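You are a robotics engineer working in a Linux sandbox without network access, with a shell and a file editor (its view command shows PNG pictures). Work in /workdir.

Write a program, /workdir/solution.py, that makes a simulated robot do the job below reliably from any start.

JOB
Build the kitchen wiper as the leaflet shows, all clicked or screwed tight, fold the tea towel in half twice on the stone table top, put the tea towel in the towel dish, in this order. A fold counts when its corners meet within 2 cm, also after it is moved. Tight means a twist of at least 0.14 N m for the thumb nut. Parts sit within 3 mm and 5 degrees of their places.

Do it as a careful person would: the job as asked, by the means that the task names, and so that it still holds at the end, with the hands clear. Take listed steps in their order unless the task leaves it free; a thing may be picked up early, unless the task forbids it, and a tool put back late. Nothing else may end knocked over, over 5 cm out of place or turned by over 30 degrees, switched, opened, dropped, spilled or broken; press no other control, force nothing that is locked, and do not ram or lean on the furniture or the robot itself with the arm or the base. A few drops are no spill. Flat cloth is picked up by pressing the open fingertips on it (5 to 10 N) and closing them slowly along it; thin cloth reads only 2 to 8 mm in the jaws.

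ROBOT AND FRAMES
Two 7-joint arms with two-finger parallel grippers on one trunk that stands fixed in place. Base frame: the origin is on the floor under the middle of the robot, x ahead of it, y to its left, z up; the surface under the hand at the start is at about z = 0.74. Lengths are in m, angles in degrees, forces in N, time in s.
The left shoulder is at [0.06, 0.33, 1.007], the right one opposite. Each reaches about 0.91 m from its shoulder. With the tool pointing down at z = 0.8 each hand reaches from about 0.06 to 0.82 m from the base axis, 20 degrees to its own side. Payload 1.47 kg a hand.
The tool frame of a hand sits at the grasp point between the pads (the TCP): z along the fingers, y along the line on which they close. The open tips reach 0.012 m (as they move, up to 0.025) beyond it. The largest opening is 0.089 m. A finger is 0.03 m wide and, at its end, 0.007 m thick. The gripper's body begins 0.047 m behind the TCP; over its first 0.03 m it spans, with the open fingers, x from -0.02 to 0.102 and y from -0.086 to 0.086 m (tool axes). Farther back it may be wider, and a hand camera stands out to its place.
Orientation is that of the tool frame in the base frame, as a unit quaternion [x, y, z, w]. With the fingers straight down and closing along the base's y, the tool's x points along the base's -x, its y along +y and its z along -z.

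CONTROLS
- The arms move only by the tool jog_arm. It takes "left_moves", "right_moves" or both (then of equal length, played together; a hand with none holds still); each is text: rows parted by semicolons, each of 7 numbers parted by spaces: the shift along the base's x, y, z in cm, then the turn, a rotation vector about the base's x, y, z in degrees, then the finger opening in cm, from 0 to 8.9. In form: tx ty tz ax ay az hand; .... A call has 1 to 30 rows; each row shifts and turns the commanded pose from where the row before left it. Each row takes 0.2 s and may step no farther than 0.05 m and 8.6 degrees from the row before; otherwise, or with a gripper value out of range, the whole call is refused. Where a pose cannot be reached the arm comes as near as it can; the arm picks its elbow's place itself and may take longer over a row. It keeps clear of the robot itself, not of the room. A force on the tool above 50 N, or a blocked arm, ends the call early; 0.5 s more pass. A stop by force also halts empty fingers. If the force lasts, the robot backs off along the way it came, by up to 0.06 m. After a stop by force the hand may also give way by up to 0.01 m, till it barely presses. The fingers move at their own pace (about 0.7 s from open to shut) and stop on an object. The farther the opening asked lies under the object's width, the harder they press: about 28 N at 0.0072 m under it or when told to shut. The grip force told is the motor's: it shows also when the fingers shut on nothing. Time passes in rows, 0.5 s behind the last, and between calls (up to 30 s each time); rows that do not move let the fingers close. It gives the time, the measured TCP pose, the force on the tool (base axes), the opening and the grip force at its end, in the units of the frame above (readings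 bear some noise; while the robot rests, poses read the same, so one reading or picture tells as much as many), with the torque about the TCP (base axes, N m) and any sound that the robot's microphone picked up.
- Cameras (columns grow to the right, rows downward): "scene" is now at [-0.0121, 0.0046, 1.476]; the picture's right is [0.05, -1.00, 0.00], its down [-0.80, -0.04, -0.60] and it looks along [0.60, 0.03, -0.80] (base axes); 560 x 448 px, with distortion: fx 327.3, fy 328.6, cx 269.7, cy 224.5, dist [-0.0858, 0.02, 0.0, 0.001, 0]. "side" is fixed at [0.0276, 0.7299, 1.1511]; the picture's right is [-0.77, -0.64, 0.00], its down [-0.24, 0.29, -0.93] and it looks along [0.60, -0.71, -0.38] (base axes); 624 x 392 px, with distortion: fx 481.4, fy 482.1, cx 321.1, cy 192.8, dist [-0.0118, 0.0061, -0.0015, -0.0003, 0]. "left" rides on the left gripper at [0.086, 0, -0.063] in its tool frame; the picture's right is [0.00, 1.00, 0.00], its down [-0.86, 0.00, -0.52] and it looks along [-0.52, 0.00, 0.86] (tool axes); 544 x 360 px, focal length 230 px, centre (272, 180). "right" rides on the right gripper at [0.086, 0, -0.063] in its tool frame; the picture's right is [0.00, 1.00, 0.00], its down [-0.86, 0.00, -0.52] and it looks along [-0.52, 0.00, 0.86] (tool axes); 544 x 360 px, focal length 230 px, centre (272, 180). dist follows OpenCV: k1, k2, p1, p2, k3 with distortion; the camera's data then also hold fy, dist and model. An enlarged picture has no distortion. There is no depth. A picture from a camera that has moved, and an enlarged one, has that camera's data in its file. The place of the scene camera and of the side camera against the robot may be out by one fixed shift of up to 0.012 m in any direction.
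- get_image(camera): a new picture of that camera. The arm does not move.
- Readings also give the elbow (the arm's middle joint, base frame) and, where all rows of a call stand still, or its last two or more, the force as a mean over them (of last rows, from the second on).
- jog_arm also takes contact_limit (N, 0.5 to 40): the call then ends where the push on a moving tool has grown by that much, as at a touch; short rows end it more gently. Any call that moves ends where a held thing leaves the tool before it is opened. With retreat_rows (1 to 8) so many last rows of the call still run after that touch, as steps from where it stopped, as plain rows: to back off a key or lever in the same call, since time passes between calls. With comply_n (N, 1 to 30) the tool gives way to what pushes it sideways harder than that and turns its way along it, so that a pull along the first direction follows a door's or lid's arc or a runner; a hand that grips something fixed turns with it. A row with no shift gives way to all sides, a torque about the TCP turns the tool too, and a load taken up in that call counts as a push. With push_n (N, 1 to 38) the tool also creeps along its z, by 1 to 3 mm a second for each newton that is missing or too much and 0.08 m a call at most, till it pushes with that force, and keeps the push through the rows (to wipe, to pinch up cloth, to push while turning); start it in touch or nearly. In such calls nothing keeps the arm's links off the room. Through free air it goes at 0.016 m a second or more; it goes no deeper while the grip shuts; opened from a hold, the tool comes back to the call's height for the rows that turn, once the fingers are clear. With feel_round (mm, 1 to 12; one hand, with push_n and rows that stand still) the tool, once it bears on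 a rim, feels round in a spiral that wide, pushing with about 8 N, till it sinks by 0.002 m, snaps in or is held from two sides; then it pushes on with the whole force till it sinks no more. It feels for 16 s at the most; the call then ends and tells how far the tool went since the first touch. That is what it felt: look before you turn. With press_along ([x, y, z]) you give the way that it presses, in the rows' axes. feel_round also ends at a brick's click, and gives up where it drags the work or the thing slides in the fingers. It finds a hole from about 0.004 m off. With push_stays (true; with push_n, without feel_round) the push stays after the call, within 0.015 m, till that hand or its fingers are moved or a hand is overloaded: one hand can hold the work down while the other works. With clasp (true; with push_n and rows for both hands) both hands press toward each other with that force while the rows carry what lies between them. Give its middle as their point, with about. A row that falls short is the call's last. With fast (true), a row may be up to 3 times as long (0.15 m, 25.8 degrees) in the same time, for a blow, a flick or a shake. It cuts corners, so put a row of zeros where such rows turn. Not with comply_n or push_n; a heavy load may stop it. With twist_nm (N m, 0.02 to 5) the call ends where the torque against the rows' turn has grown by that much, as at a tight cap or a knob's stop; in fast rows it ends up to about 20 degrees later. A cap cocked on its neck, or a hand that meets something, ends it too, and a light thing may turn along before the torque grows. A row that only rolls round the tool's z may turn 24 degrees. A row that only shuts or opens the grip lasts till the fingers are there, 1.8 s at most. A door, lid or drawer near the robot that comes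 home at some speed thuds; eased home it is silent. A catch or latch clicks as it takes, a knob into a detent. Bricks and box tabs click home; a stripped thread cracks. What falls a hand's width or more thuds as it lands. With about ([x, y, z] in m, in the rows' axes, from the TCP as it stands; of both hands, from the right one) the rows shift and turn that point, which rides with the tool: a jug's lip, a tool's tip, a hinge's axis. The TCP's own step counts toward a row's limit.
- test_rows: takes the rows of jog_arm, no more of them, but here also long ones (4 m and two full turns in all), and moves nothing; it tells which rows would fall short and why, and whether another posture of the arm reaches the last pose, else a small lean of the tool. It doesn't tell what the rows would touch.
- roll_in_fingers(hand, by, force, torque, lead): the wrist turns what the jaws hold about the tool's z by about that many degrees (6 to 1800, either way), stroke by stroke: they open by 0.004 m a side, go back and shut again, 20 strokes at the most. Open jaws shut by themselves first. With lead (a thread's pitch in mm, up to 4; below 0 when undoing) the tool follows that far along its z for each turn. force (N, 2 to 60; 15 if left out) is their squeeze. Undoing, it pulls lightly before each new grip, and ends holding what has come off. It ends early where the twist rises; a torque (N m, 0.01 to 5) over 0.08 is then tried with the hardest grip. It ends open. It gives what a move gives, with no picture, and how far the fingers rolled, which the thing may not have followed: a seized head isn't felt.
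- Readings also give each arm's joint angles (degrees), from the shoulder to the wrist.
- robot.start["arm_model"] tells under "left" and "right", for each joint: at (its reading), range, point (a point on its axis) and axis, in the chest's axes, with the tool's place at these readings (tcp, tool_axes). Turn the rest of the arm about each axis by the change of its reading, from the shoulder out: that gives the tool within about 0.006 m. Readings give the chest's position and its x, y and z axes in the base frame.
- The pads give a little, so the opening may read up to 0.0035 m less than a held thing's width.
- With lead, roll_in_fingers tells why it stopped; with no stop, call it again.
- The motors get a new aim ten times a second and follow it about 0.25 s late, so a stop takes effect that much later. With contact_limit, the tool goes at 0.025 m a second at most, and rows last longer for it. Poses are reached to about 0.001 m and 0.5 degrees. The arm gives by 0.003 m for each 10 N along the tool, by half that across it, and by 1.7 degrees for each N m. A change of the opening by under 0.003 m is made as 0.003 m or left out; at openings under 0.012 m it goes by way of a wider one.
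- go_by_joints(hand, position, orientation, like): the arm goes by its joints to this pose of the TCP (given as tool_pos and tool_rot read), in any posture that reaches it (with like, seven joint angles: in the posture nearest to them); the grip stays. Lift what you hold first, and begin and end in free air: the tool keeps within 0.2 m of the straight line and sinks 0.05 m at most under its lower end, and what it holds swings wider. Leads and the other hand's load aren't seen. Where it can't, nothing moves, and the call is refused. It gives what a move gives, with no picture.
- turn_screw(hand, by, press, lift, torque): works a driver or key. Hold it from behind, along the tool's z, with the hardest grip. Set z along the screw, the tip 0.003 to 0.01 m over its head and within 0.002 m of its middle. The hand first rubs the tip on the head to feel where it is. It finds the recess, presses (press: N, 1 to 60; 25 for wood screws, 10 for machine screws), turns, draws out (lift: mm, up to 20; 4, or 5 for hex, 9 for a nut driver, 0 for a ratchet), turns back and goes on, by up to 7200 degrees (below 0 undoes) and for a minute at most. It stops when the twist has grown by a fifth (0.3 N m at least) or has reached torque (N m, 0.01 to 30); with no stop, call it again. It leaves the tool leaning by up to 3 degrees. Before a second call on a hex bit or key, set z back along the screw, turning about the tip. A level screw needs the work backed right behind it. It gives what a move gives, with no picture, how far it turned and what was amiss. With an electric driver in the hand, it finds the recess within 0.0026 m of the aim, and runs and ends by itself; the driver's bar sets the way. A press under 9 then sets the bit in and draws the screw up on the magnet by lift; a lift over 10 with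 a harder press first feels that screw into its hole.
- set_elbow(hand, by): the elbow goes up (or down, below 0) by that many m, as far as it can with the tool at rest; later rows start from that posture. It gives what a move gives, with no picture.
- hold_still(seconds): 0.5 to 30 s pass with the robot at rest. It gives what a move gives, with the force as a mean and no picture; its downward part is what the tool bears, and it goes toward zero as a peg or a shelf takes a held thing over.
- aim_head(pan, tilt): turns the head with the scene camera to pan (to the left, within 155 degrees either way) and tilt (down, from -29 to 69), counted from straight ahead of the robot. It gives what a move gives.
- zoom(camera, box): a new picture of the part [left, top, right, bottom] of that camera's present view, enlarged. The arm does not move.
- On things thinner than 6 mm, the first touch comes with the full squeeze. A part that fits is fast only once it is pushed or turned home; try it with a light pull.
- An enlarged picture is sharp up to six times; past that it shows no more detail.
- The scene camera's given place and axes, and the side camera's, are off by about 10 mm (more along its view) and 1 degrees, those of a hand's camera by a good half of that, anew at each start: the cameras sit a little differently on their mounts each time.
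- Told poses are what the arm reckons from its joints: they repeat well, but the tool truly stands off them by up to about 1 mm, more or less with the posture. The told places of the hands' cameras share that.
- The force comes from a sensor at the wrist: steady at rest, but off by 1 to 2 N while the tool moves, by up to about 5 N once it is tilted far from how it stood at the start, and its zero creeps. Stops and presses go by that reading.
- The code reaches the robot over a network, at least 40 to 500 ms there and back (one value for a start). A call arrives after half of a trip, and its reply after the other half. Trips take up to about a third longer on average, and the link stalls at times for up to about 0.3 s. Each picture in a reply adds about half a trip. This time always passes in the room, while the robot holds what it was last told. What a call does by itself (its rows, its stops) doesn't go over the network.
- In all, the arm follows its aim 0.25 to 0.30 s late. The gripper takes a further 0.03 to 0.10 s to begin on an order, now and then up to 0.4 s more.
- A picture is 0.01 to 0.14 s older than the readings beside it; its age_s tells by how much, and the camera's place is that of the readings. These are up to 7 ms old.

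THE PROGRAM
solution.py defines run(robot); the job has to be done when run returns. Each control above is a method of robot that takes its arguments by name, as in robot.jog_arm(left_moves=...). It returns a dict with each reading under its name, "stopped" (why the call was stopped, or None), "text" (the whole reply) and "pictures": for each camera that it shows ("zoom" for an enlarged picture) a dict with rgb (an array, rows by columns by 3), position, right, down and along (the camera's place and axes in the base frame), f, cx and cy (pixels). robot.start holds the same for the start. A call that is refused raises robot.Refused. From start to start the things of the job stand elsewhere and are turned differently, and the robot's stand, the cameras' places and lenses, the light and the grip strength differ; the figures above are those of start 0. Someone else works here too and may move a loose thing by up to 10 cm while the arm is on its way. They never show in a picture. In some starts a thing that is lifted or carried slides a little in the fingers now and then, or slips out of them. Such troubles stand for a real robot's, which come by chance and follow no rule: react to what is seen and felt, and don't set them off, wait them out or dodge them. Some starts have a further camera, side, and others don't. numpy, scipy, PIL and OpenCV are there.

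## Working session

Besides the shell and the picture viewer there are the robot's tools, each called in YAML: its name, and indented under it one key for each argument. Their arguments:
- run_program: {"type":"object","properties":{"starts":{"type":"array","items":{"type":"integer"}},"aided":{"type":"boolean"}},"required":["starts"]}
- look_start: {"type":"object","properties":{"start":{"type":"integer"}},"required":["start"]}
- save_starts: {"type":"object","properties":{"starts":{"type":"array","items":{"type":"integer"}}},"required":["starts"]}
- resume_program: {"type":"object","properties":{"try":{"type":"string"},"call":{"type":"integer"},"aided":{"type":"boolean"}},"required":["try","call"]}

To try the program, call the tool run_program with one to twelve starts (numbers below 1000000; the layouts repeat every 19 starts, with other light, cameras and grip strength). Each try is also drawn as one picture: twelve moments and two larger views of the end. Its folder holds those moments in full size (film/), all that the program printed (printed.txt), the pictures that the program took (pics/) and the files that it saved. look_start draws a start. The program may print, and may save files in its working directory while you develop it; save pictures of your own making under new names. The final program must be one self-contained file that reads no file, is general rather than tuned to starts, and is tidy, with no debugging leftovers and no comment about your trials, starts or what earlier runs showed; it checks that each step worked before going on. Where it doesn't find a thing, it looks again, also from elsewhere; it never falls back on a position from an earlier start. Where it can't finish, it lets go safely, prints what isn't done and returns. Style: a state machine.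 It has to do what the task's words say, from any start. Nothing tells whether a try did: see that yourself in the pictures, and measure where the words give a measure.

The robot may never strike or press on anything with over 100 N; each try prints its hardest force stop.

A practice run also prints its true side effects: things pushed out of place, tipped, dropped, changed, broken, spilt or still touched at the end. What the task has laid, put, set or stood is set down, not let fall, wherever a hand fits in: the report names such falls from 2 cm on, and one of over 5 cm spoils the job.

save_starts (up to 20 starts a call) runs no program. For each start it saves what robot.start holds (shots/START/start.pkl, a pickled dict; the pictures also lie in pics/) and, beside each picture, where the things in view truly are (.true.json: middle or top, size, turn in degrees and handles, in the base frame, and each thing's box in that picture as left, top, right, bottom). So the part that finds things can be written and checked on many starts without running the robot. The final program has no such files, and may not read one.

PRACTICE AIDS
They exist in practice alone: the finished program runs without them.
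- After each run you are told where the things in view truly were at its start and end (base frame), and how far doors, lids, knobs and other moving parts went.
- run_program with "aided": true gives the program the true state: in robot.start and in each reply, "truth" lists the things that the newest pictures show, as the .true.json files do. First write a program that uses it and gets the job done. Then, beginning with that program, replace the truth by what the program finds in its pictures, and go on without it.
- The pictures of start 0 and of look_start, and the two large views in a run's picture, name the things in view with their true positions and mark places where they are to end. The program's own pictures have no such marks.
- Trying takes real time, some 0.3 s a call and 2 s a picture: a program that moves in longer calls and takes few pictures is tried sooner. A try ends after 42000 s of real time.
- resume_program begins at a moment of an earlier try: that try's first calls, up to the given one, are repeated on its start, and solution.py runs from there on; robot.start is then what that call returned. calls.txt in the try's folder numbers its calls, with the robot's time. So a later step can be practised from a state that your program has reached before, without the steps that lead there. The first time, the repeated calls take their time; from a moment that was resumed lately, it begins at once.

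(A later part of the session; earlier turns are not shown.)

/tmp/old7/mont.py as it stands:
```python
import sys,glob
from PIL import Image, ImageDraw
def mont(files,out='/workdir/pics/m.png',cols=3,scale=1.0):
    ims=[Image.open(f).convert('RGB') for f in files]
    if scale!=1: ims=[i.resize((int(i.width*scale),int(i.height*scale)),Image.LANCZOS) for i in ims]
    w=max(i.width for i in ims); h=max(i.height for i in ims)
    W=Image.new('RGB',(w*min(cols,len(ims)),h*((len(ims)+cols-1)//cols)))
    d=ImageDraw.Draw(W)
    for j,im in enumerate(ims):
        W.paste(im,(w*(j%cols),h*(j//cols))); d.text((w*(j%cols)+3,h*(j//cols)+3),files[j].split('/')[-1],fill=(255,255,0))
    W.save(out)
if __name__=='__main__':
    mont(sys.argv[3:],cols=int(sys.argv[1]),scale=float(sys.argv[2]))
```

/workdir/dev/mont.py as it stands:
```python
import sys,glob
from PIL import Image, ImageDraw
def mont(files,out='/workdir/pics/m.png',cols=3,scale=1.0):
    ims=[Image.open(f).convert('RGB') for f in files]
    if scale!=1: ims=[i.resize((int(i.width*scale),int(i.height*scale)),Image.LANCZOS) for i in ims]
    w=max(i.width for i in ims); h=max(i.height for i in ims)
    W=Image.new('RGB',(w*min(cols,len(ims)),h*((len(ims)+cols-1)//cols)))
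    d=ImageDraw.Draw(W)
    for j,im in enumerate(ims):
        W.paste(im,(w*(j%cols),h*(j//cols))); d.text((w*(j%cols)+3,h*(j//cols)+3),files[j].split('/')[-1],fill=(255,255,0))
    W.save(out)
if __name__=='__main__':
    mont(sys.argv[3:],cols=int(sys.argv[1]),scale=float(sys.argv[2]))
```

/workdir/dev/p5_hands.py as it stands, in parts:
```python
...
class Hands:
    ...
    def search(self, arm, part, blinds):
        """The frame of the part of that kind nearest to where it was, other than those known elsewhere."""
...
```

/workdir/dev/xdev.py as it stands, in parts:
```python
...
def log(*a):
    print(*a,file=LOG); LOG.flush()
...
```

```bash
cd /workdir/dev; cat p2_vision.py
```

```text
# ---------------------------------------------------------------- pictures and outlines

CAMERA_AXES = np.array([[0.0, -0.8565, -0.5162], [1.0, 0.0, 0.0], [0.0, -0.5162, 0.8565]])
NOMINAL_MOUNT = Frame(CAMERA_IN_TOOL, CAMERA_AXES)
NO_ERROR = Frame(np.zeros(3))

# Mixes of red, green and blue that are high on a part and low round it. The table is (1, 1, 1).
RED, YELLOW, BLUE = (1.0, -1.0, 0.0), (0.5, 0.5, -1.0), (-1.2, 0.0, 2.0)
BRIGHT, DARK, STEEL = (0.33, 0.34, 0.33), (-0.33, -0.34, -0.33), (-1.0, 1.0, 0.0)


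def ring(radius, z, x=0.0, y=0.0, count=32):
    """Points of a level circle; lengths in mm."""
    angles = np.linspace(0, 2 * np.pi, count, endpoint=False)
    return np.c_[x + radius * np.cos(angles), y + radius * np.sin(angles), np.full(count, z)] * MM


def turned(profile, x=0.0, y=0.0, count=32):
    """A convex solid of revolution from (radius, height) pairs in mm."""
    return np.vstack([ring(radius, z, x, y, count) for radius, z in profile])


def block(xs, ys, zs):
    """The corners of a box; lengths in mm."""
    return np.array(list(itertools.product(xs, ys, zs)), float) * MM


def gripper_blocks(opening):
    """Boxes round the fingers, their links and the gripper's body, in the tool frame."""
    half, tip = opening / 2 / MM, tip_length(opening) / MM
    blocks = [block((-40, 38), (-45, 45), (-120, -62))]
    for side in (-1, 1):
        blocks.append(block((-16, 16), (side * half, side * (half + 9)), (tip - 60, tip)))
        blocks.append(block((-17, 17), (side * (half + 4), side * (half + 30)), (-70, tip - 40)))
    return blocks


@dataclass
class Shape:
    """Convex solids whose outline shows in a picture, holes in them, and solids that only hide.

    `details` are shapes of another colour on it; they help to place it but need not be seen.
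    `play` is how far its pieces may stand off one another.
    """

    solids: list
    mixes: tuple
    holes: list = field(default_factory=list)
    blinds: list = field(default_factory=list)
    details: list = field(default_factory=list)
    play: float = 0.0

    @property
    def points(self):
        return np.vstack(self.solids + self.holes)


def inside_convex(polygon, points, margin):
    """Which points lie in a counter-clockwise convex polygon that is grown by the margin."""
    edges = np.roll(polygon, -1, axis=0) - polygon
    normals = np.c_[edges[:, 1], -edges[:, 0]] / (np.hypot(*edges.T)[:, None] + 1e-9)
    return (points @ normals.T - (polygon * normals).sum(axis=1)).max(axis=1) < margin


def hull_order(pixels):
    return cv2.convexHull(pixels.astype(np.float32), returnPoints=False)[:, 0]


class View:
    """A picture with its camera's geometry and with colours relative to the table top."""

    def __init__(self, picture, error=NO_ERROR, opening=None, white=None):
        axes = np.array([picture[axis] for axis in ("right", "down", "along")], float).T
        self.told = Frame(np.array(picture["position"], float),
                          Rotation.from_matrix(axes).as_matrix())
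        self.camera = self.told @ error
        self.focal = float(picture["f"])
        self.centre = np.array([picture["cx"], picture["cy"]], float) - 0.5
        self.rgb = np.asarray(picture["rgb"])[..., :3].astype(np.float32)
        self.size = np.array(self.rgb.shape[1::-1])
        self.tool = self.told @ NOMINAL_MOUNT.inverse()
        self.blinds = [] if opening is None else [self.tool.world(points)
                                                  for points in gripper_blocks(opening)]
        self.picture, self.opening = picture, opening
        self.white = self.table_colour() if white is None else white
        self.colour = self.rgb / self.white

    def table_colour(self):
        pixels = cv2.blur(self.rgb, (5, 5))[::4, ::4].reshape(-1, 3) + 1.0
        red, green, blue = pixels.T
        stone = (abs(red / green - 1.05) < 0.14) & (abs(blue / green - 0.89) < 0.13) & (green > 60)
        if stone.mean() < 0.02:
            return np.array([135.0, 130.0, 118.0], np.float32)
        return np.median(pixels[stone], axis=0)

    def project(self, points, camera=None):
        local = (camera or self.camera).local(points)
        return self.centre + self.focal * local[..., :2] / np.maximum(local[..., 2:], 0.005)

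    def rays(self, pixels):
        flat = (np.asarray(pixels, float) - self.centre) / self.focal
        return np.concatenate([flat, np.ones_like(flat[..., :1])], axis=-1) @ self.camera.axes.T

    def on_level(self, pixels, z):
        """Where the rays through these pixels meet a level plane."""
        rays = self.rays(pixels)
        return self.camera.pos + rays * (z - self.camera.pos[2]) / np.minimum(rays[..., 2:], -1e-3)

    def pixel_size(self, point):
        return self.camera.local(point)[2] / self.focal

    def hull(self, points):
        pixels = self.project(points)
        return pixels[hull_order(pixels)]

    def shows(self, pixels, blinds=(), border=2.0):
        """Which pixels lie in the picture and behind neither the gripper nor the blinds."""
        free = np.all((pixels > border) & (pixels < self.size - 1 - border), axis=1)
        for points in [*self.blinds, *blinds]:
            free &= ~inside_convex(self.hull(points), pixels, 3.0)
        return free

    def outline(self, shape, frame, blinds=(), count=260):
        """Points on a shape's visible outline, each as weights of two of the shape's points."""
        pieces = shape.solids + shape.holes
        pixels = self.project(frame.world(shape.points))
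        firsts = np.cumsum([0] + [len(piece) for piece in pieces])
        loops = [first + hull_order(pixels[first:last]) for first, last in zip(firsts, firsts[1:])]
        start = np.concatenate(loops)
        end = np.concatenate([np.roll(loop, -1) for loop in loops])
        owner = np.concatenate([np.full(len(loop), index) for index, loop in enumerate(loops)])
        edges = pixels[end] - pixels[start]
        lengths = np.hypot(*edges.T) + 1e-9
        marks = np.cumsum(lengths)
        along = np.arange(1.0, marks[-1], max(1.5, min(marks[-1] / count, 6.0)))
        edge = np.searchsorted(marks, along)
        share = (1 - (marks[edge] - along) / lengths[edge])[:, None]
        start, end, owner = start[edge], end[edge], owner[edge]
        normals = np.c_[edges[edge, 1], -edges[edge, 0]] / lengths[edge, None]
        normals[owner >= len(shape.solids)] *= -1
        places = self.project(frame.world(shape.points[start] * (1 - share)
                                          + shape.points[end] * share))
        keep = self.shows(places, [*blinds, *map(frame.world, shape.blinds)])
        for index, loop in enumerate(loops[:len(shape.solids)]):
            others = (owner != index) & (owner < len(shape.solids))
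            keep &= ~(others & inside_convex(pixels[loop], places, 1.0))
        return start[keep], end[keep], share[keep], places[keep], normals[keep]

    def edges_near(self, places, normals, mixes, reach):
        """Along each normal, the offset and the height of the best step out of the part."""
        blur = max(0.8, reach / 10)
        offsets = np.arange(-math.ceil(reach) - 1, math.ceil(reach) + 1.1, 0.5)
        grid = (places[:, None] + offsets[:, None] * normals[:, None]).astype(np.float32)
        profiles = cv2.remap(cv2.GaussianBlur(self.colour, (0, 0), blur), grid[..., 0],
                             grid[..., 1], cv2.INTER_LINEAR, borderMode=cv2.BORDER_REPLICATE)
        falls = (profiles[:, :-4] - profiles[:, 4:]) @ np.array(mixes).T
        falls, offsets = falls.max(axis=2) * (blur + 0.7), offsets[2:-2]
        best = np.argmax(falls[:, 1:-1] * (1 - 0.4 * (offsets[1:-1] / reach) ** 2), axis=1) + 1
        before, peak, after = (falls[np.arange(len(best)), best + k] for k in (-1, 0, 1))
        bend = np.minimum(before - 2 * peak + after, -1e-6)
        return offsets[best] + 0.5 * np.clip((before - after) / (2 * bend), -1, 1), peak


@dataclass
class Match:
    """Outline points of a shape and the edges that were found for them in one view."""

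    view: View
    points: np.ndarray
    normals: np.ndarray
    targets: np.ndarray
    sought: int
    pixel: float

    @classmethod
    def find(cls, view, shape, frame, reach, blinds=()):
        start, end, share, places, normals = view.outline(shape, frame, blinds)
        points = shape.points[start] * (1 - share) + shape.points[end] * share
        pixel = max(view.pixel_size(frame.world(shape.points.mean(axis=0))), 0.05 * MM)
        if len(points) == 0:
            return cls(view, points, normals, places, 0, pixel)
        offsets, heights = view.edges_near(places, normals, shape.mixes, max(reach / pixel, 2.0))
        clear = heights > 0.07
        targets = places + offsets[:, None] * normals
        return cls(view, points[clear], normals[clear], targets[clear], len(points), pixel)

    def misses(self, frame, camera=None):
        """How far the outline lies from the edges, in mm."""
        places = self.view.project(frame.world(self.points), camera)
        return ((places - self.targets) * self.normals).sum(axis=1) * self.pixel / MM

    def hits(self, frame, tolerance):
        return int(np.sum(abs(self.misses(frame)) < max(tolerance, 0.9 * self.pixel) / MM))


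def nudged(frame, change):
    """The frame shifted (mm) and turned (degrees) about its own origin, in the base's axes."""
    return Frame(frame.pos + np.asarray(change[:3]) * MM, turn_by(change[3:]) @ frame.axes)


ON_TABLE = (30.0, 30.0, 0.0, 0.0, 0.0, 20.0)


def fit_shape(shape, frame, views, freedom=ON_TABLE, reach=4 * MM, blinds=(), tolerance=0.45 * MM):
    """Move a shape until its outline lies on the edges; returns its frame and the share that fits.

    `freedom` is the expected error of the guess in x, y, z (mm) and about x, y, z (degrees).
    """
    freedom = np.array(freedom, float)
    free = freedom > 0
    guess, values = frame, np.zeros(free.sum())

    def placed(values):
        change = np.zeros(6)
        change[free] = values
        return nudged(guess, change)

    def residuals(values):
        frame = placed(values)
        return np.concatenate([match.misses(frame) for match in matches]
                              + [0.5 * values / freedom[free]])

    for span in np.geomspace(reach, 0.7 * MM + shape.play, 4):
        outlines = [Match.find(view, shape, frame, span, blinds) for view in views]
        if sum(len(match.points) for match in outlines) < 12:
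            return frame, 0.0
        matches = outlines + [Match.find(view, detail, frame, span, blinds)
                              for view in views for detail in shape.details]
        values = optimize.least_squares(residuals, values, loss="cauchy", max_nfev=25,
                                        f_scale=span / MM / 4).x
        frame = placed(values)
    return frame, sum(m.hits(frame, tolerance + shape.play) for m in outlines) / sum(m.sought for m in outlines)


def follow_shape(shape, frame, view, freedom=ON_TABLE, blinds=(), least_merit=0.6):
    """The frame of a known thing that may have moved a little, or None if it is not there."""
    best, best_merit = None, least_merit
    for slack in (1, 2.5, 6):
        found, merit = fit_shape(shape, frame, [view], slack * np.array(freedom), slack * 3.5 * MM, blinds, MM)
        if merit > best_merit:
            best, best_merit = found, merit + 0.03
        if merit > 0.85:
            break
    log("  follow", round(best_merit - 0.03, 2), slack, round(merit, 2), (found.pos - frame.pos) * 1000, rotation_vector(found.axes @ frame.axes.T).round(1))
    draw(view, [(shape, best or found, blinds)], f"look{COUNT[0]}.png")
    return best
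```

```bash
cd /workdir/runs; n=$(grep -n "STATE take_part 8" 070_start87/log.txt | head -1 | cut -d: -f1); sed -n "$n,497p" 070_start87/log.txt | cut -c1-200; ls 070_start87/pics | sed -n 55,80p | tr '\n' ' '
```

```text
STATE take_part 8 thumb nut
287 t476.2 jog_ l 12  [0.5987 0.3955 0.8099] y-159.9 l0.0 F [-0.3  0.7  0. ] Tz -0.02 g 0.034 0.2 J-24/18 
288 zoom left [219, 168, 325, 238]
  follow 1.0 1 1.0 [ 0.887  -1.4905  0.    ] [0. 0. 1.]
289 t477.7 jog_ l 2  [0.5995 0.3938 0.8021] y-170.1 l0.3 F [0.2 1.  0.6] Tz -0.02 g 0.034 0.1 J-25/20 
290 t480.0 jog_ l 8 {'contact_limit': 5} [0.5998 0.3944 0.7649] y-170.0 l0.4 F [-0.5  0.9  0.5] Tz -0.01 g 0.034 0.1 J-24/18 
291 t481.9 jog_ l 1  [0.6    0.3942 0.7652] y-170.0 l0.3 F [-0.2  0.6  0.6] Tz -0.02 g 0.0216 27.8 J-24/18 
292 t482.9 jog_ l 2  [0.5997 0.3944 0.7737] y-170.0 l0.3 F [ 0.3  1.1 -0.1] Tz -0.02 g 0.0216 27.6 J-24/18 
STATE fit_part 8 
293 t489.0 jog_ l 27  [0.3871 0.0777 0.8108] y153.9 l0.4 F [-0.1  0.7  0.2] Tz -0.02 g 0.0205 25.4 J-3/41 
294 zoom left [22, 0, 496, 313]
  follow 1.0 2.5 1.0 [ -5.0398 -10.4348   0.    ] [0. 0. 4.]
295 t491.4 jog_ l 7  [0.3814 0.0662 0.8109] y157.9 l0.4 F [-0.2  0.8  0.3] Tz -0.03 g 0.0205 24.5 J-2/41 
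296 zoom left [23, 0, 496, 313]
  follow 1.0 1 1.0 [0.123 0.218 0.   ] [0. 0. 0.]
297 zoom left [216, 219, 327, 292]
  follow 0.88 1 0.88 [-0.6455  0.2156  0.    ] [0. 0. 0.]
298 t492.9 jog_ l 1  [0.3828 0.0666 0.8094] y157.9 l0.0 F [0.4 0.8 0. ] Tz -0.03 g 0.0205 25.4 J-2/41 
299 t494.0 jog_ l 2  [0.3835 0.0662 0.807 ] y158.0 l0.4 F [-1.2  2.7  9.3] Tz -0.03 g 0.0205 26.1 J-2/40 
300 t494.9 jog_ l 1  [0.3837 0.0659 0.8068] y158.1 l0.3 F [ 0.4  0.4 11. ] Tz -0.02 g 0.0205 25.1 J-6/44 
  off [ 1.3656 -1.1798 17.6003] [ 0.0689 -0.2467  0.0396]
301 t497.0 jog_ l 8 {'contact_limit': 5} [0.3862 0.0649 0.8003] y158.1 l0.6 F [0.1 0.7 0. ] Tz -0.02 g 0.0205 25.3 J-5/43 stopped in row 7 (left hand): TOUCH
  left [ 3.8656 -2.1798 11.1003]
302 t498.3 jog_ l 3 {'push_n': 10} [0.3871 0.065  0.7978] y158.1 l0.8 F [-0.2  1.2  8.5] Tz -0.03 g 0.0205 25.1 J-4/43 
  pushed [ 4.7656 -2.0798  8.6003]
303 t499.1 jog_ l 1  [0.3854 0.0657 0.8129] y158.1 l0.8 F [-0.2  0.5  0.2] Tz -0.03 g 0.0205 25.6 J-6/44 
304 t500.1 jog_ l 1  [0.3874 0.0652 0.8187] y158.1 l0.9 F [ 0.1  1.  -0.2] Tz -0.02 g 0.0205 25.2 J-6/45 
305 t502.1 jog_ l 7  [0.3826 0.0672 0.8115] y158.1 l0.1 F [-0.2  0.9  0.1] Tz -0.02 g 0.0205 25.3 J-6/44 
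306 zoom left [27, 0, 500, 312]
  follow 1.0 1 1.0 [ 0.069  -0.0573  0.    ] [ 0.  0. -0.]
307 zoom left [217, 220, 327, 292]
  follow 0.88 1 0.88 [ 1.463  -0.3875  0.    ] [0. 0. 0.]
308 t503.6 jog_ l 1  [0.3814 0.0675 0.8094] y158.1 l0.1 F [0.1 0.8 0. ] Tz -0.02 g 0.0205 25.4 J-6/44 
309 t504.6 jog_ l 2  [0.3815 0.0669 0.8041] y158.1 l0.1 F [1.8 0.9 3. ] Tz -0.03 g 0.0205 25.4 J-5/44 
310 t505.5 jog_ l 1  [0.3817 0.0669 0.8039] y158.1 l0.2 F [ 1.3 -0.4  3.8] Tz -0.02 g 0.0205 24.7 J-5/44 
  off [ 0.758  -0.5146 14.7033] [-0.1343 -0.0907  0.0485]
311 t507.0 jog_ l 8 {'contact_limit': 5} [0.3811 0.0672 0.803 ] y158.1 l0.4 F [0.3 0.3 0.9] Tz -0.02 g 0.0205 25.5 J-5/44 stopped in row 4 (left hand): TOUCH
  left [ 0.158  -0.2146 13.8033]
312 t508.3 jog_ l 3 {'push_n': 10} [0.3795 0.0685 0.7984] y158.1 l0.2 F [ 0.8 -0.3  4. ] Tz -0.02 g 0.0205 25.2 J-5/43 
  pushed [-1.442   1.0854  9.2033]
313 t509.4 jog_ l 6 {'contact_limit': 5} [0.3794 0.0686 0.7985] y158.1 l0.3 F [0.4 0.3 0.9] Tz -0.02 g 0.0205 25.4 J-5/43 stopped in row 2 (left hand): TOUCH
  left [-1.542   1.1854  9.3033]
314 t510.6 jog_ l 3 {'push_n': 10} [0.3795 0.0685 0.7984] y158.0 l0.2 F [-1.1  1.1  9.5] Tz -0.02 g 0.0205 25.2 J-5/43 
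  pushed [-1.442   1.0854  9.2033]
315 t511.5 jog_ l 1  [0.3773 0.0704 0.8132] y158.1 l0.3 F [ 0.   1.  -0.3] Tz -0.03 g 0.0205 25.4 J-6/45 
316 t512.4 jog_ l 1  [0.3804 0.0678 0.8187] y157.6 l0.3 F [-0.1  0.9 -0.2] Tz -0.02 g 0.0205 24.7 J-6/45 
317 t514.5 jog_ l 7  [0.3817 0.067  0.8115] y157.6 l0.3 F [-0.2  0.9 -0.1] Tz -0.02 g 0.0205 25.1 J-5/44 
318 zoom left [24, 0, 496, 312]
  follow 1.0 1 1.0 [-5.4364  2.487   0.    ] [0.  0.  0.9]
319 zoom left [216, 217, 327, 291]
  follow 0.95 1 0.95 [ 0.2237 -0.7719  0.    ] [0. 0. 0.]
320 t515.9 jog_ l 1  [0.376  0.0707 0.8096] y158.9 l0.3 F [ 0.   1.2 -0.1] Tz -0.02 g 0.0205 25.5 J-6/44 
321 t517.0 jog_ l 2  [0.3768 0.0699 0.804 ] y158.9 l0.5 F [1.7 1.  3.5] Tz -0.02 g 0.0205 25.4 J-5/44 
322 t517.9 jog_ l 1  [0.3754 0.0698 0.8036] y159.0 l0.3 F [2.3 0.4 4.3] Tz -0.03 g 0.0205 25.3 J-5/44 
  off [ 0.2721 -0.5157 14.4055] [0.2463 0.0708 0.0989]
323 t519.4 jog_ l 8 {'contact_limit': 5} [0.3757 0.0693 0.8017] y158.9 l0.5 F [ 0.   1.  -0.5] Tz -0.03 g 0.0205 25.5 J-4/43 stopped in row 4 (left hand): TOUCH
  left [ 0.5721 -1.0157 12.5055]
324 t520.6 jog_ l 3 {'push_n': 10} [0.3768 0.0687 0.7969] y158.8 l0.6 F [-3.4  3.5 14.7] Tz -0.03 g 0.0205 25.4 J-4/42 
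  pushed [ 1.6721 -1.6157  7.7055]
STATE screw_part 8 
325 t521.5 jog_ l 1  [0.377  0.0686 0.7968] y158.9 l0.6 F [-2.9  3.1 14.1] Tz -0.03 g 0.0205 25.8 J-4/42 
326 t522.5 jog_ l 1  [0.3776 0.0685 0.7954] y158.9 l0.6 F [-3.5  3.9 21.5] Tz -0.03 g 0.0205 24.9 J-4/42 
327 t523.8 jog_ l 7 {'twist_nm': 0.08} [0.3802 0.0657 0.7953] y110.9 l0.8 F [-0.4  0.5  0.4] Tz 0.0 g 0.0205 24.9 J-10/48 stopped in row 4 (left hand): the torque grew by the amount asked; the command
328 t524.9 jog_ l 1  [0.3767 0.0688 0.7971] y110.8 l1.1 F [ 1.  -0.2  0.8] Tz -0.02 g 0.0205 25.6 J-10/49 
329 t525.9 jog_ l 1  [0.3766 0.0688 0.7971] y110.8 l1.1 F [-0.2  0.9  0.1] Tz -0.03 g 0.0297 0.0 J-10/49 
330 t526.8 jog_ l 1  [0.3759 0.0694 0.7956] y110.7 l0.2 F [0.  1.2 0.2] Tz -0.02 g 0.0297 0.1 J-10/49 
331 t529.1 jog_ l 8  [0.376  0.0698 0.7954] y-77.4 l0.4 F [-0.2  0.7  0.5] Tz -0.04 g 0.0297 0.1 J13/26 
332 t534.8 jog_ l 1  [0.3763 0.0694 0.7958] y-77.6 l0.3 F [0.6 0.8 2.3] Tz -0.02 g 0.0175 27.9 J13/26 
333 t535.7 jog_ l 1  [0.3763 0.0694 0.7958] y-77.6 l0.3 F [-2.1  2.5 14. ] Tz -0.03 g 0.0175 27.7 J13/26 
334 t536.9 jog_ l 13 {'twist_nm': 0.08} [0.3743 0.0679 0.795 ] y-99.3 l0.1 F [-0.7  1.5  0.4] Tz -0.02 g 0.0173 28.2 J12/27 stopped in row 3 (left hand): the torque grew by the amount asked; the comma
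335 t537.8 jog_ l 1  [0.3771 0.0686 0.7954] y-99.4 l0.2 F [-0.4  0.6 -0.8] Tz -0.02 g 0.0175 28.0 J12/27 
336 t538.9 jog_ l 1  [0.3772 0.0687 0.7955] y-99.4 l0.2 F [0.2 0.8 0.4] Tz -0.02 g 0.0297 0.0 J12/27 
337 t539.7 jog_ l 1  [0.3771 0.0687 0.7954] y-99.4 l0.2 F [-0.1  1.1  0.1] Tz -0.02 g 0.0297 0.1 J12/27 
338 t540.6 jog_ l 1  [0.3771 0.0687 0.7954] y-99.4 l0.2 F [0.  1.1 0.6] Tz -0.03 g 0.0297 0.0 J12/27 
339 t546.3 jog_ l 1  [0.3771 0.0687 0.7955] y-99.3 l0.3 F [0.2 1.2 0.1] Tz -0.01 g 0.0175 27.6 J12/27 
045_zoom.json 045_zoom.png 046_zoom.json 046_zoom.png 051_zoom.json 051_zoom.png 057_zoom.json 057_zoom.png 060_zoom.json 060_zoom.png 062_zoom.json 062_zoom.png 070_zoom.json 070_zoom.png 073_zoom.json 073_zoom.png 079_zoom.json 079_zoom.png 082_zoom.json 082_zoom.png 084_zoom.json 084_zoom.png 092_zoom.json 092_zoom.png 094_zoom.json 094_zoom.png 
```

```bash
cd /workdir/runs/070_start87/pics; ls *.png | sed -n 55,80p | tr '\n' ' '; python3 ../../../dev/mont.py 3 0.6 288_zoom.png 294_zoom.png 297_zoom.png 307_zoom.png 319_zoom.png 434_zoom.png
```

```text
196_zoom.png 199_zoom.png 204_zoom.png 211_zoom.png 216_zoom.png 218_zoom.png 220_zoom.png 228_zoom.png 231_zoom.png 238_zoom.png 239_zoom.png 323_zoom.png 325_zoom.png 332_zoom.png 334_zoom.png 335_zoom.png 344_zoom.png 345_zoom.png 357_zoom.png 358_zoom.png 407_zoom.png 408_zoom.png 409_zoom.png 411_zoom.png 412_zoom.png 413_zoom.png Traceback (most recent call last):
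  File "/workdir/runs/070_start87/pics/../../../dev/mont.py", line 13, in <module>
    mont(sys.argv[3:],cols=int(sys.argv[1]),scale=float(sys.argv[2]))
    ~~~~^^^^^^^^^^^^^^^^^^^^^^^^^^^^^^^^^^^^^^^^^^^^^^^^^^^^^^^^^^^^^
  File "/workdir/runs/070_start87/pics/../../../dev/mont.py", line 4, in mont
    ims=[Image.open(f).convert('RGB') for f in files]
         ~~~~~~~~~~^^^
    fp = builtins.open(filename, "rb")
FileNotFoundError: [Errno 2] No such file or directory: '288_zoom.png'
```

View /workdir/pics/m.png

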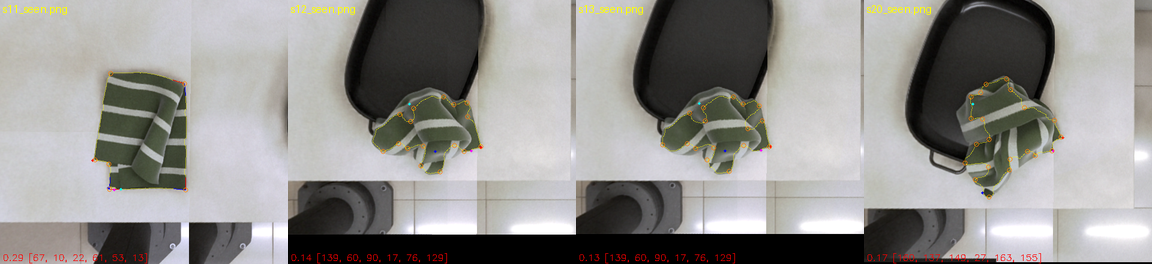

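```bash
cd /workdir/runs/070_start87/pics; python3 ../../../dev/mont.py 3 0.6 325_zoom.png 335_zoom.png 345_zoom.png 358_zoom.png $(ls *.png | tail -2)
```

```text
(no output)
```

View /workdir/pics/m.png

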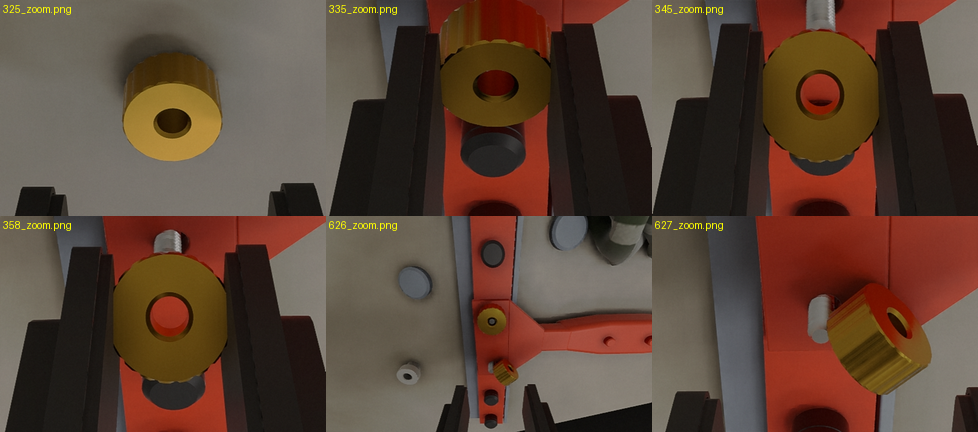

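```bash
cd /workdir/dev; cat > holds.py <<'E'
import glob,re,sys,collections,numpy as np
R=collections.defaultdict(list)
for f in sorted(glob.glob('/workdir/runs/06[3789]_*/log.txt')+glob.glob('/workdir/runs/07*_*/log.txt')):
    L=open(f).read().split('\n'); kind=None
    for i,l in enumerate(L):
        m=re.match(r'STATE take_part \d+ (.*)',l)
        if m: kind=m[1]
        if l.startswith('STATE fit_part'):
            j=i-1
            while ' g 0' not in L[j]: j-=1
            g=lambda s:tuple(map(float,re.search(r' g (\S+) (\S+)',s).groups()))
            w0=g(L[j]); j=i+1; fol=None; w=w0; Fz=0
            while j<len(L) and not L[j].startswith(('  off','SETBACK','STATE')):
                if ' g 0' in L[j]: w=g(L[j]); Fz=float(re.search(r'F \[(.*?)\]',L[j])[1].split()[2])
                if L[j].startswith('  follow'): fol=L[j]
                j+=1
            k=j
            while k<len(L) and not L[k].startswith(('SETBACK','STATE')): k+=1
            tries=sum(x.startswith('  off') for x in L[j:k])
            left=[re.search(r'\[(.*)\]',x)[1].split()[2] for x in L[j:k] if x.startswith('  left')]
            if fol and 'slipped' not in L[j]:
                v=np.array(re.search(r'\[(.*?)\]',fol)[1].split(),float); r=np.array(re.findall(r'\[(.*?)\]',fol)[1].split(),float)
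                R[kind].append((f.split('/')[-2],i,round((w[0]-w0[0])*1000,1),float(fol.split()[1]),round(float(np.hypot(*v[:2])),1),round(v[2],1),round(float(np.linalg.norm(r)),1),Fz,tries,float(left[0]) if left else np.nan,L[k][:50] if L[k].startswith('SETB') else ''))
for k,a in R.items():
    A=np.array([x[2:10] for x in a],float); print(k,len(a),'dw merit shift dz rot Fz tries left'); print(np.nanpercentile(A,[3,50,97],axis=0).round(2))
    med=np.nanmedian(A,axis=0)
    for x in a:
        if abs(x[2])>0.35 or x[4]>1.8 or x[8]!=1 or x[10] or abs(x[7])>3 or x[3]<0.8: print('    ',x)
E
python3 holds.py
```

```text
rubber strip 59 dw merit shift dz rot Fz tries left
[[ 0.    0.74  0.1  -2.84  0.   -0.9   1.   -0.17]
 [ 0.    0.97  0.4  -0.1   0.2  -0.5   1.    0.38]
 [ 0.    1.    1.3   0.3   4.03  0.15  1.   26.15]]
     ('063_start1', 71, 0.0, 0.73, 0.6, np.float64(-2.0), 3.9, -0.4, 1, 26.1778, '')
     ('063_start2', 71, 0.0, 0.78, 0.3, np.float64(-0.8), 0.4, -0.7, 1, 0.052, '')
     ('067_start10', 71, 0.0, 0.74, 1.3, np.float64(-3.8), 4.4, -0.5, 1, 0.2567, '')
     ('067_start32', 71, 0.0, 0.78, 0.6, np.float64(-2.5), 1.3, -0.2, 1, 0.4192, '')
     ('068_start52', 88, 0.0, 0.7, 1.3, np.float64(-0.2), 1.9, -0.6, 2, 27.0187, '')
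     ('069_start71', 87, 0.0, 0.75, 0.6, np.float64(0.0), 2.6, -0.9, 1, 1.2882, '')
     ('070_start90', 90, 0.0, 0.81, 2.2, np.float64(-0.9), 12.6, -0.4, 1, 0.5122, '')
clamp bar 58 dw merit shift dz rot Fz tries left
[[-0.33  0.85  0.07 -0.89  0.   -0.9   1.    5.87]
 [ 0.    0.98  0.3  -0.2   0.1  -0.5   1.    7.09]
 [ 0.    1.    0.76  0.33  0.33 -0.07  1.    7.81]]
     ('068_start40', 103, -0.6, 1.0, 0.6, np.float64(-0.4), 0.2, -0.5, 1, 6.6949, '')
     ('068_start42', 119, -0.4, 1.0, 0.7, np.float64(-0.3), 0.1, -0.5, 1, 7.0462, '')
black button 233 dw merit shift dz rot Fz tries left
[[-0.01  0.95  0.1   0.    0.   -0.5   1.    1.19]
 [ 0.    0.98  0.4   0.    0.    0.    1.    1.6 ]
 [ 0.    1.    1.1   0.    0.    0.6   2.    5.7 ]]
     ('063_start13', 171, 0.0, 0.98, 2.0, np.float64(0.0), 0.0, -0.1, 1, 4.8891, '')
     ('063_start17', 165, 0.0, 0.97, 1.1, np.float64(0.0), 0.0, -0.3, 2, 6.1999, '')
     ('067_start23', 303, 0.0, 1.0, 0.3, np.float64(0.0), 0.0, 0.2, 3, 5.3, 'SETBACK the black button does not go on')
     ('067_start9', 206, -0.5, 0.97, 0.4, np.float64(0.0), 0.0, -0.5, 1, 4.7999, '')
     ('068_start40', 210, 0.0, 0.97, 0.8, np.float64(0.0), 0.0, 0.0, 2, 5.7005, '')
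     ('068_start40', 266, 0.0, 0.98, 0.6, np.float64(0.0), 0.0, 0.0, 2, 5.5994, '')
     ('068_start46', 219, -0.5, 0.97, 0.5, np.float64(0.0), 0.0, 0.1, 1, 1.3942, '')
     ('068_start56', 171, -0.4, 1.0, 0.2, np.float64(0.0), 0.0, -0.2, 1, 1.003, '')
     ('069_start57', 187, 0.0, 0.98, 1.4, np.float64(0.0), 0.0, 0.5, 2, 5.7945, '')
     ('069_start73', 131, 0.5, 0.98, 0.2, np.float64(0.0), 0.0, 0.1, 1, 5.1008, '')
     ('069_start75', 172, 0.0, 0.99, 0.6, np.float64(0.0), 0.0, 0.6, 2, 4.9994, '')
     ('070_start77', 189, 0.0, 0.98, 0.3, np.float64(0.0), 0.0, 0.0, 2, 5.8031, '')
     ('070_start79', 189, 0.0, 1.0, 2.5, np.float64(0.0), 0.0, 0.2, 0, nan, 'SETBACK the black button does not sit well in the ')
     ('070_start82', 211, -0.5, 0.97, 0.9, np.float64(0.0), 0.0, 0.0, 1, 1.201, '')
     ('070_start93', 282, 0.0, 0.96, 0.7, np.float64(0.0), 0.0, 0.7, 2, 5.6995, '')
wiper handle 57 dw merit shift dz rot Fz tries left
[[  0.     0.98   0.07 -11.22   0.1   -1.13   1.    -0.51]
 [  0.     1.     0.5   -0.1    0.2   -0.5    1.     0.24]
 [  0.     1.     1.3    0.5    3.73   0.1    1.     0.87]]
     ('068_start39', 320, 0.0, 1.0, 0.4, np.float64(0.3), 0.2, -1.0, 2, 6.0994, '')
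thumb nut 117 dw merit shift dz rot Fz tries left
[[ 0.    0.79  0.1   0.    0.   -0.9   0.48  5.6 ]
 [ 0.    1.    0.4   0.    0.   -0.3   1.    6.  ]
 [ 0.    1.    2.32  0.    0.    0.6   1.    9.1 ]]
     ('063_start17', 493, 0.0, 0.76, 0.4, np.float64(0.0), 0.0, -0.4, 1, 5.9011, '')
     ('067_start9', 343, 0.0, 0.65, 6.8, np.float64(0.0), 0.0, -0.6, 0, nan, 'SETBACK the thumb nut does not sit well in the fin')
     ('068_start43', 347, -0.4, 1.0, 0.2, np.float64(0.0), 0.0, 0.3, 1, 5.6001, '')
     ('069_start68', 388, 0.0, 1.0, 1.9, np.float64(0.0), 0.0, -0.2, 1, 7.6971, '')
     ('069_start71', 484, 0.0, 0.77, 3.8, np.float64(0.0), 0.0, -0.8, 0, nan, 'SETBACK the thumb nut does not sit well in the fin')
     ('069_start71', 530, 0.0, 0.78, 2.7, np.float64(0.0), 0.0, -0.7, 0, nan, 'SETBACK the thumb nut does not sit well in the fin')
     ('069_start71', 576, 0.0, 0.8, 3.3, np.float64(0.0), 0.0, -0.7, 0, nan, 'SETBACK the thumb nut does not sit well in the fin')
     ('070_start82', 325, 0.0, 1.0, 0.3, np.float64(0.0), 0.0, -0.6, 2, 8.9, '')
     ('070_start87', 430, -1.1, 0.88, 0.7, np.float64(0.0), 0.0, 11.0, 3, 11.1003, '')
     ('070_start93', 541, 0.0, 0.85, 0.2, np.float64(0.0), 0.0, 0.6, 2, 8.8993, '')
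grip pad 115 dw merit shift dz rot Fz tries left
[[ 0.    0.96  0.1   0.    0.   -0.96  1.    0.73]
 [ 1.6   1.    0.6   0.    0.   -0.1   1.    2.5 ]
 [ 2.27  1.    1.6   0.    0.    0.96  3.    4.37]]
     ('063_start0', 579, 0.0, 1.0, 0.4, np.float64(0.0), 0.0, 0.0, 3, 3.7982, '')
     ('063_start0', 652, 1.5, 0.99, 0.1, np.float64(0.0), 0.0, 0.0, 1, 1.0003, '')
     ('063_start1', 572, 2.0, 1.0, 0.8, np.float64(0.0), 0.0, -0.9, 1, 1.0979, '')
     ('063_start1', 618, 2.0, 0.98, 2.2, np.float64(0.0), 0.0, -0.9, 0, nan, 'SETBACK the grip pad does not sit well in the fing')
     ('063_start1', 682, 2.0, 1.0, 0.6, np.float64(0.0), 0.0, -0.7, 1, 1.2039, '')
     ('063_start13', 540, 1.2, 1.0, 0.2, np.float64(0.0), 0.0, 0.0, 1, 0.8, '')
     ('063_start13', 596, 1.6, 1.0, 0.4, np.float64(0.0), 0.0, -0.2, 1, 1.198, '')
     ('063_start14', 602, 1.7, 0.97, 0.7, np.float64(0.0), 0.0, 0.5, 1, 0.9002, '')
     ('063_start15', 538, 1.3, 1.0, 0.4, np.float64(0.0), 0.0, 0.0, 1, 3.598, '')
     ('063_start15', 596, 1.7, 0.96, 0.3, np.float64(0.0), 0.0, -0.3, 1, 3.6041, '')
     ('063_start17', 588, 1.2, 1.0, 0.6, np.float64(0.0), 0.0, -0.4, 1, 0.7979, '')
     ('063_start17', 644, 1.2, 1.0, 0.6, np.float64(0.0), 0.0, -0.6, 1, 1.0982, '')
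     ('063_start18', 588, 1.8, 0.98, 0.3, np.float64(0.0), 0.0, -0.1, 1, 1.3033, '')
     ('063_start2', 575, 1.5, 1.0, 0.2, np.float64(0.0), 0.0, -0.6, 1, 1.2, '')
     ('063_start2', 607, 1.7, 1.0, 0.5, np.float64(0.0), 0.0, -0.7, 1, 3.6012, '')
     ('063_start3', 591, 1.6, 0.98, 0.4, np.float64(0.0), 0.0, -0.2, 1, 0.9019, '')
     ('063_start4', 569, 2.4, 1.0, 0.6, np.float64(0.0), 0.0, -0.2, 1, 1.098, '')
     ('063_start4', 626, 2.8, 1.0, 0.7, np.float64(0.0), 0.0, -0.2, 1, 1.2996, '')
     ('063_start7', 547, 1.4, 1.0, 0.3, np.float64(0.0), 0.0, 0.0, 2, 4.0006, '')
     ('063_start7', 621, 1.4, 1.0, 0.5, np.float64(0.0), 0.0, -0.3, 1, 1.4945, '')
     ('063_start8', 543, 0.0, 0.97, 1.1, np.float64(0.0), 0.0, 0.5, 2, 4.1023, '')
     ('063_start8', 601, 1.9, 0.98, 0.6, np.float64(0.0), 0.0, 0.6, 1, 0.8011, '')
     ('067_start11', 597, 2.4, 1.0, 0.1, np.float64(0.0), 0.0, -1.1, 1, 2.4017, '')
     ('067_start11', 640, 2.0, 1.0, 0.4, np.float64(0.0), 0.0, -1.0, 1, 1.2993, '')
     ('067_start12', 548, 1.6, 1.0, 0.6, np.float64(0.0), 0.0, 0.0, 1, 0.6986, '')
     ('067_start12', 591, 1.6, 0.99, 0.4, np.float64(0.0), 0.0, 0.1, 3, 4.2976, '')
     ('067_start16', 648, 2.1, 0.98, 0.4, np.float64(0.0), 0.0, -0.2, 1, 1.1977, '')
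     ('067_start20', 641, 1.8, 1.0, 0.9, np.float64(0.0), 0.0, 0.0, 1, 0.903, '')
     ('067_start21', 841, 1.8, 1.0, 0.4, np.float64(0.0), 0.0, 0.6, 2, 4.1005, '')
     ('067_start23', 676, 1.6, 1.0, 1.5, np.float64(0.0), 0.0, -0.1, 1, 0.6043, '')
     ('067_start23', 734, 2.0, 1.0, 0.2, np.float64(0.0), 0.0, 0.0, 1, 3.2991, '')
     ('067_start32', 535, 2.0, 1.0, 0.6, np.float64(0.0), 0.0, -0.5, 1, 0.9959, '')
     ('067_start32', 591, 2.0, 1.0, 0.3, np.float64(0.0), 0.0, -0.1, 1, 1.2989, '')
     ('067_start33', 722, 1.7, 0.99, 0.0, np.float64(0.0), 0.0, -0.1, 1, 1.2, '')
     ('067_start6', 536, 0.0, 1.0, 1.3, np.float64(0.0), 0.0, -0.3, 3, 4.0011, 'SETBACK the grip pad does not go on')
     ('067_start6', 662, 1.6, 0.97, 0.5, np.float64(0.0), 0.0, -0.1, 1, 3.4982, '')
     ('067_start9', 614, 1.3, 1.0, 0.2, np.float64(0.0), 0.0, -0.5, 1, 1.1009, '')
     ('067_start9', 655, 1.3, 0.98, 1.1, np.float64(0.0), 0.0, -0.7, 1, 2.9981, '')
     ('068_start39', 598, 1.1, 1.0, 0.5, np.float64(0.0), 0.0, -0.1, 1, 0.9008, '')
     ('068_start39', 641, 1.3, 1.0, 0.7, np.float64(0.0), 0.0, -0.1, 1, 0.9037, '')
     ('068_start40', 648, 1.7, 0.99, 0.8, np.float64(0.0), 0.0, -1.0, 2, 3.7983, '')
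     ('068_start42', 566, 1.6, 1.0, 0.6, np.float64(0.0), 0.0, 0.2, 1, 0.9028, '')
     ('068_start42', 622, 1.6, 1.0, 0.2, np.float64(0.0), 0.0, 0.1, 1, 3.2995, '')
     ('068_start43', 547, 1.2, 1.0, 0.8, np.float64(0.0), 0.0, 0.2, 2, 3.8989, '')
     ('068_start43', 602, 1.2, 0.98, 0.1, np.float64(0.0), 0.0, 0.5, 1, 0.6969, '')
     ('068_start45', 538, 2.1, 1.0, 0.4, np.float64(0.0), 0.0, 0.2, 1, 3.098, '')
     ('068_start45', 600, 1.8, 0.96, 0.3, np.float64(0.0), 0.0, 0.1, 1, 1.1009, '')
     ('068_start46', 581, 1.0, 0.98, 0.2, np.float64(0.0), 0.0, 0.0, 1, 1.302, '')
     ('068_start47', 614, 2.4, 1.0, 0.8, np.float64(0.0), 0.0, 0.6, 1, 3.6033, '')
     ('068_start47', 653, 1.9, 0.97, 0.5, np.float64(0.0), 0.0, 0.7, 1, 3.4002, '')
     ('068_start48', 530, 1.3, 1.0, 0.4, np.float64(0.0), 0.0, 0.0, 1, 3.0987, '')
     ('068_start48', 560, 1.3, 1.0, 0.6, np.float64(0.0), 0.0, 0.3, 1, 1.0025, '')
     ('068_start51', 529, 1.8, 1.0, 0.4, np.float64(0.0), 0.0, -0.6, 1, 0.8982, '')
     ('068_start51', 584, 1.8, 1.0, 0.3, np.float64(0.0), 0.0, -0.5, 1, 1.3, '')
     ('068_start52', 569, 0.0, 1.0, 0.1, np.float64(0.0), 0.0, 0.3, 3, 4.4002, '')
     ('068_start52', 639, 1.5, 0.97, 0.9, np.float64(0.0), 0.0, 0.7, 2, 3.8979, '')
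     ('068_start55', 566, 2.0, 1.0, 1.1, np.float64(0.0), 0.0, 0.2, 1, 3.0014, '')
     ('068_start55', 622, 2.0, 0.97, 0.5, np.float64(0.0), 0.0, 0.4, 1, 0.9009, '')
     ('068_start56', 578, 1.5, 1.0, 0.1, np.float64(0.0), 0.0, 0.4, 1, 1.0987, '')
     ('069_start57', 559, 0.0, 1.0, 1.3, np.float64(0.0), 0.0, -0.1, 2, 4.293, '')
     ('069_start57', 604, 2.0, 0.99, 0.8, np.float64(0.0), 0.0, -0.1, 2, 4.4975, '')
     ('069_start60', 616, 1.8, 0.97, 0.1, np.float64(0.0), 0.0, -0.6, 1, 1.2996, '')
     ('069_start63', 585, 1.2, 0.98, 0.4, np.float64(0.0), 0.0, 1.0, 1, 0.8005, '')
     ('069_start64', 530, 1.6, 1.0, 0.6, np.float64(0.0), 0.0, -0.1, 2, 3.8022, '')
     ('069_start64', 603, 1.6, 1.0, 0.6, np.float64(0.0), 0.0, 0.1, 1, 3.5996, '')
     ('069_start65', 578, 1.6, 0.97, 0.2, np.float64(0.0), 0.0, 0.3, 1, 1.1988, '')
     ('069_start66', 628, 1.4, 1.0, 1.0, np.float64(0.0), 0.0, 0.9, 1, 2.9985, '')
     ('069_start66', 675, 1.4, 0.99, 0.8, np.float64(0.0), 0.0, 0.5, 1, 3.2991, '')
     ('069_start68', 590, 2.0, 1.0, 0.2, np.float64(0.0), 0.0, -0.1, 1, 3.2026, '')
     ('069_start68', 630, 2.1, 1.0, 0.6, np.float64(0.0), 0.0, 0.0, 1, 0.8012, '')
     ('069_start69', 525, 1.9, 1.0, 1.0, np.float64(0.0), 0.0, 1.0, 2, 4.9973, '')
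     ('069_start69', 580, 2.1, 0.99, 2.7, np.float64(0.0), 0.0, 0.9, 0, nan, 'SETBACK the grip pad does not sit well in the fing')
     ('069_start69', 625, 2.1, 1.0, 0.6, np.float64(0.0), 0.0, 1.0, 2, 3.8976, '')
     ('069_start72', 583, 1.5, 1.0, 0.5, np.float64(0.0), 0.0, -0.5, 3, 3.999, '')
     ('069_start72', 668, 2.1, 0.97, 0.1, np.float64(0.0), 0.0, -0.4, 1, 1.5015, '')
     ('069_start73', 572, 0.0, 1.0, 1.2, np.float64(0.0), 0.0, -0.4, 2, 4.005, '')
     ('069_start73', 626, 1.9, 0.97, 0.7, np.float64(0.0), 0.0, -0.4, 1, 1.2039, '')
     ('069_start75', 607, 1.4, 1.0, 0.5, np.float64(0.0), 0.0, 0.5, 1, 3.3009, '')
     ('069_start75', 636, 1.4, 0.98, 0.8, np.float64(0.0), 0.0, 0.2, 1, 1.1009, '')
     ('070_start76', 556, 0.0, 1.0, 1.2, np.float64(0.0), 0.0, -0.3, 2, 4.1968, '')
     ('070_start76', 611, 1.7, 0.98, 0.7, np.float64(0.0), 0.0, -0.2, 1, 1.4021, '')
     ('070_start77', 608, 1.8, 1.0, 0.9, np.float64(0.0), 0.0, 0.2, 1, 3.8022, '')
     ('070_start77', 650, 1.2, 0.99, 1.5, np.float64(0.0), 0.0, -0.2, 1, 3.3, '')
     ('070_start79', 660, 0.0, 0.96, 1.3, np.float64(0.0), 0.0, 0.0, 3, 4.2006, 'SETBACK the grip pad does not go on')
     ('070_start79', 785, 2.0, 0.97, 3.4, np.float64(0.0), 0.0, -0.2, 0, nan, 'SETBACK the grip pad does not sit well in the fing')
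     ('070_start79', 830, 2.0, 0.98, 0.2, np.float64(0.0), 0.0, -0.3, 2, 3.8981, '')
     ('070_start80', 619, 1.7, 1.0, 0.5, np.float64(0.0), 0.0, -0.4, 1, 2.5992, '')
     ('070_start80', 673, 1.3, 0.99, 1.0, np.float64(0.0), 0.0, -0.1, 1, 0.9994, '')
     ('070_start82', 595, 1.2, 0.99, 0.5, np.float64(0.0), 0.0, -0.3, 1, 1.0004, '')
     ('070_start85', 622, 1.8, 1.0, 0.3, np.float64(0.0), 0.0, -0.8, 1, 1.1993, '')
     ('070_start85', 661, 1.8, 0.99, 0.3, np.float64(0.0), 0.0, -0.9, 1, 1.2976, '')
     ('070_start88', 754, 1.6, 1.0, 0.4, np.float64(0.0), 0.0, 0.1, 1, 3.499, '')
     ('070_start88', 793, 1.6, 0.99, 0.4, np.float64(0.0), 0.0, -0.2, 1, 3.9976, '')
     ('070_start90', 579, 1.5, 0.99, 0.9, np.float64(0.0), 0.0, 0.9, 1, 3.7978, '')
     ('070_start93', 649, 2.0, 1.0, 0.9, np.float64(0.0), 0.0, 0.9, 1, 1.3987, '')
     ('070_start93', 705, 2.0, 1.0, 1.0, np.float64(0.0), 0.0, 0.7, 1, 3.8038, '')
     ('070_start94', 580, 1.2, 0.97, 0.2, np.float64(0.0), 0.0, 0.2, 1, 1.3017, '')
hanging eyelet 55 dw merit shift dz rot Fz tries left
[[ 0.    0.99  0.1   0.    0.   -1.    1.    5.7 ]
 [ 0.    1.    0.5   0.    0.    0.    1.    6.6 ]
 [ 0.    1.    1.14  0.    0.    1.05  1.    8.51]]
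     ('069_start69', 681, -0.8, 1.0, 0.7, np.float64(0.0), 0.0, 0.8, 1, 6.7005, '')
```

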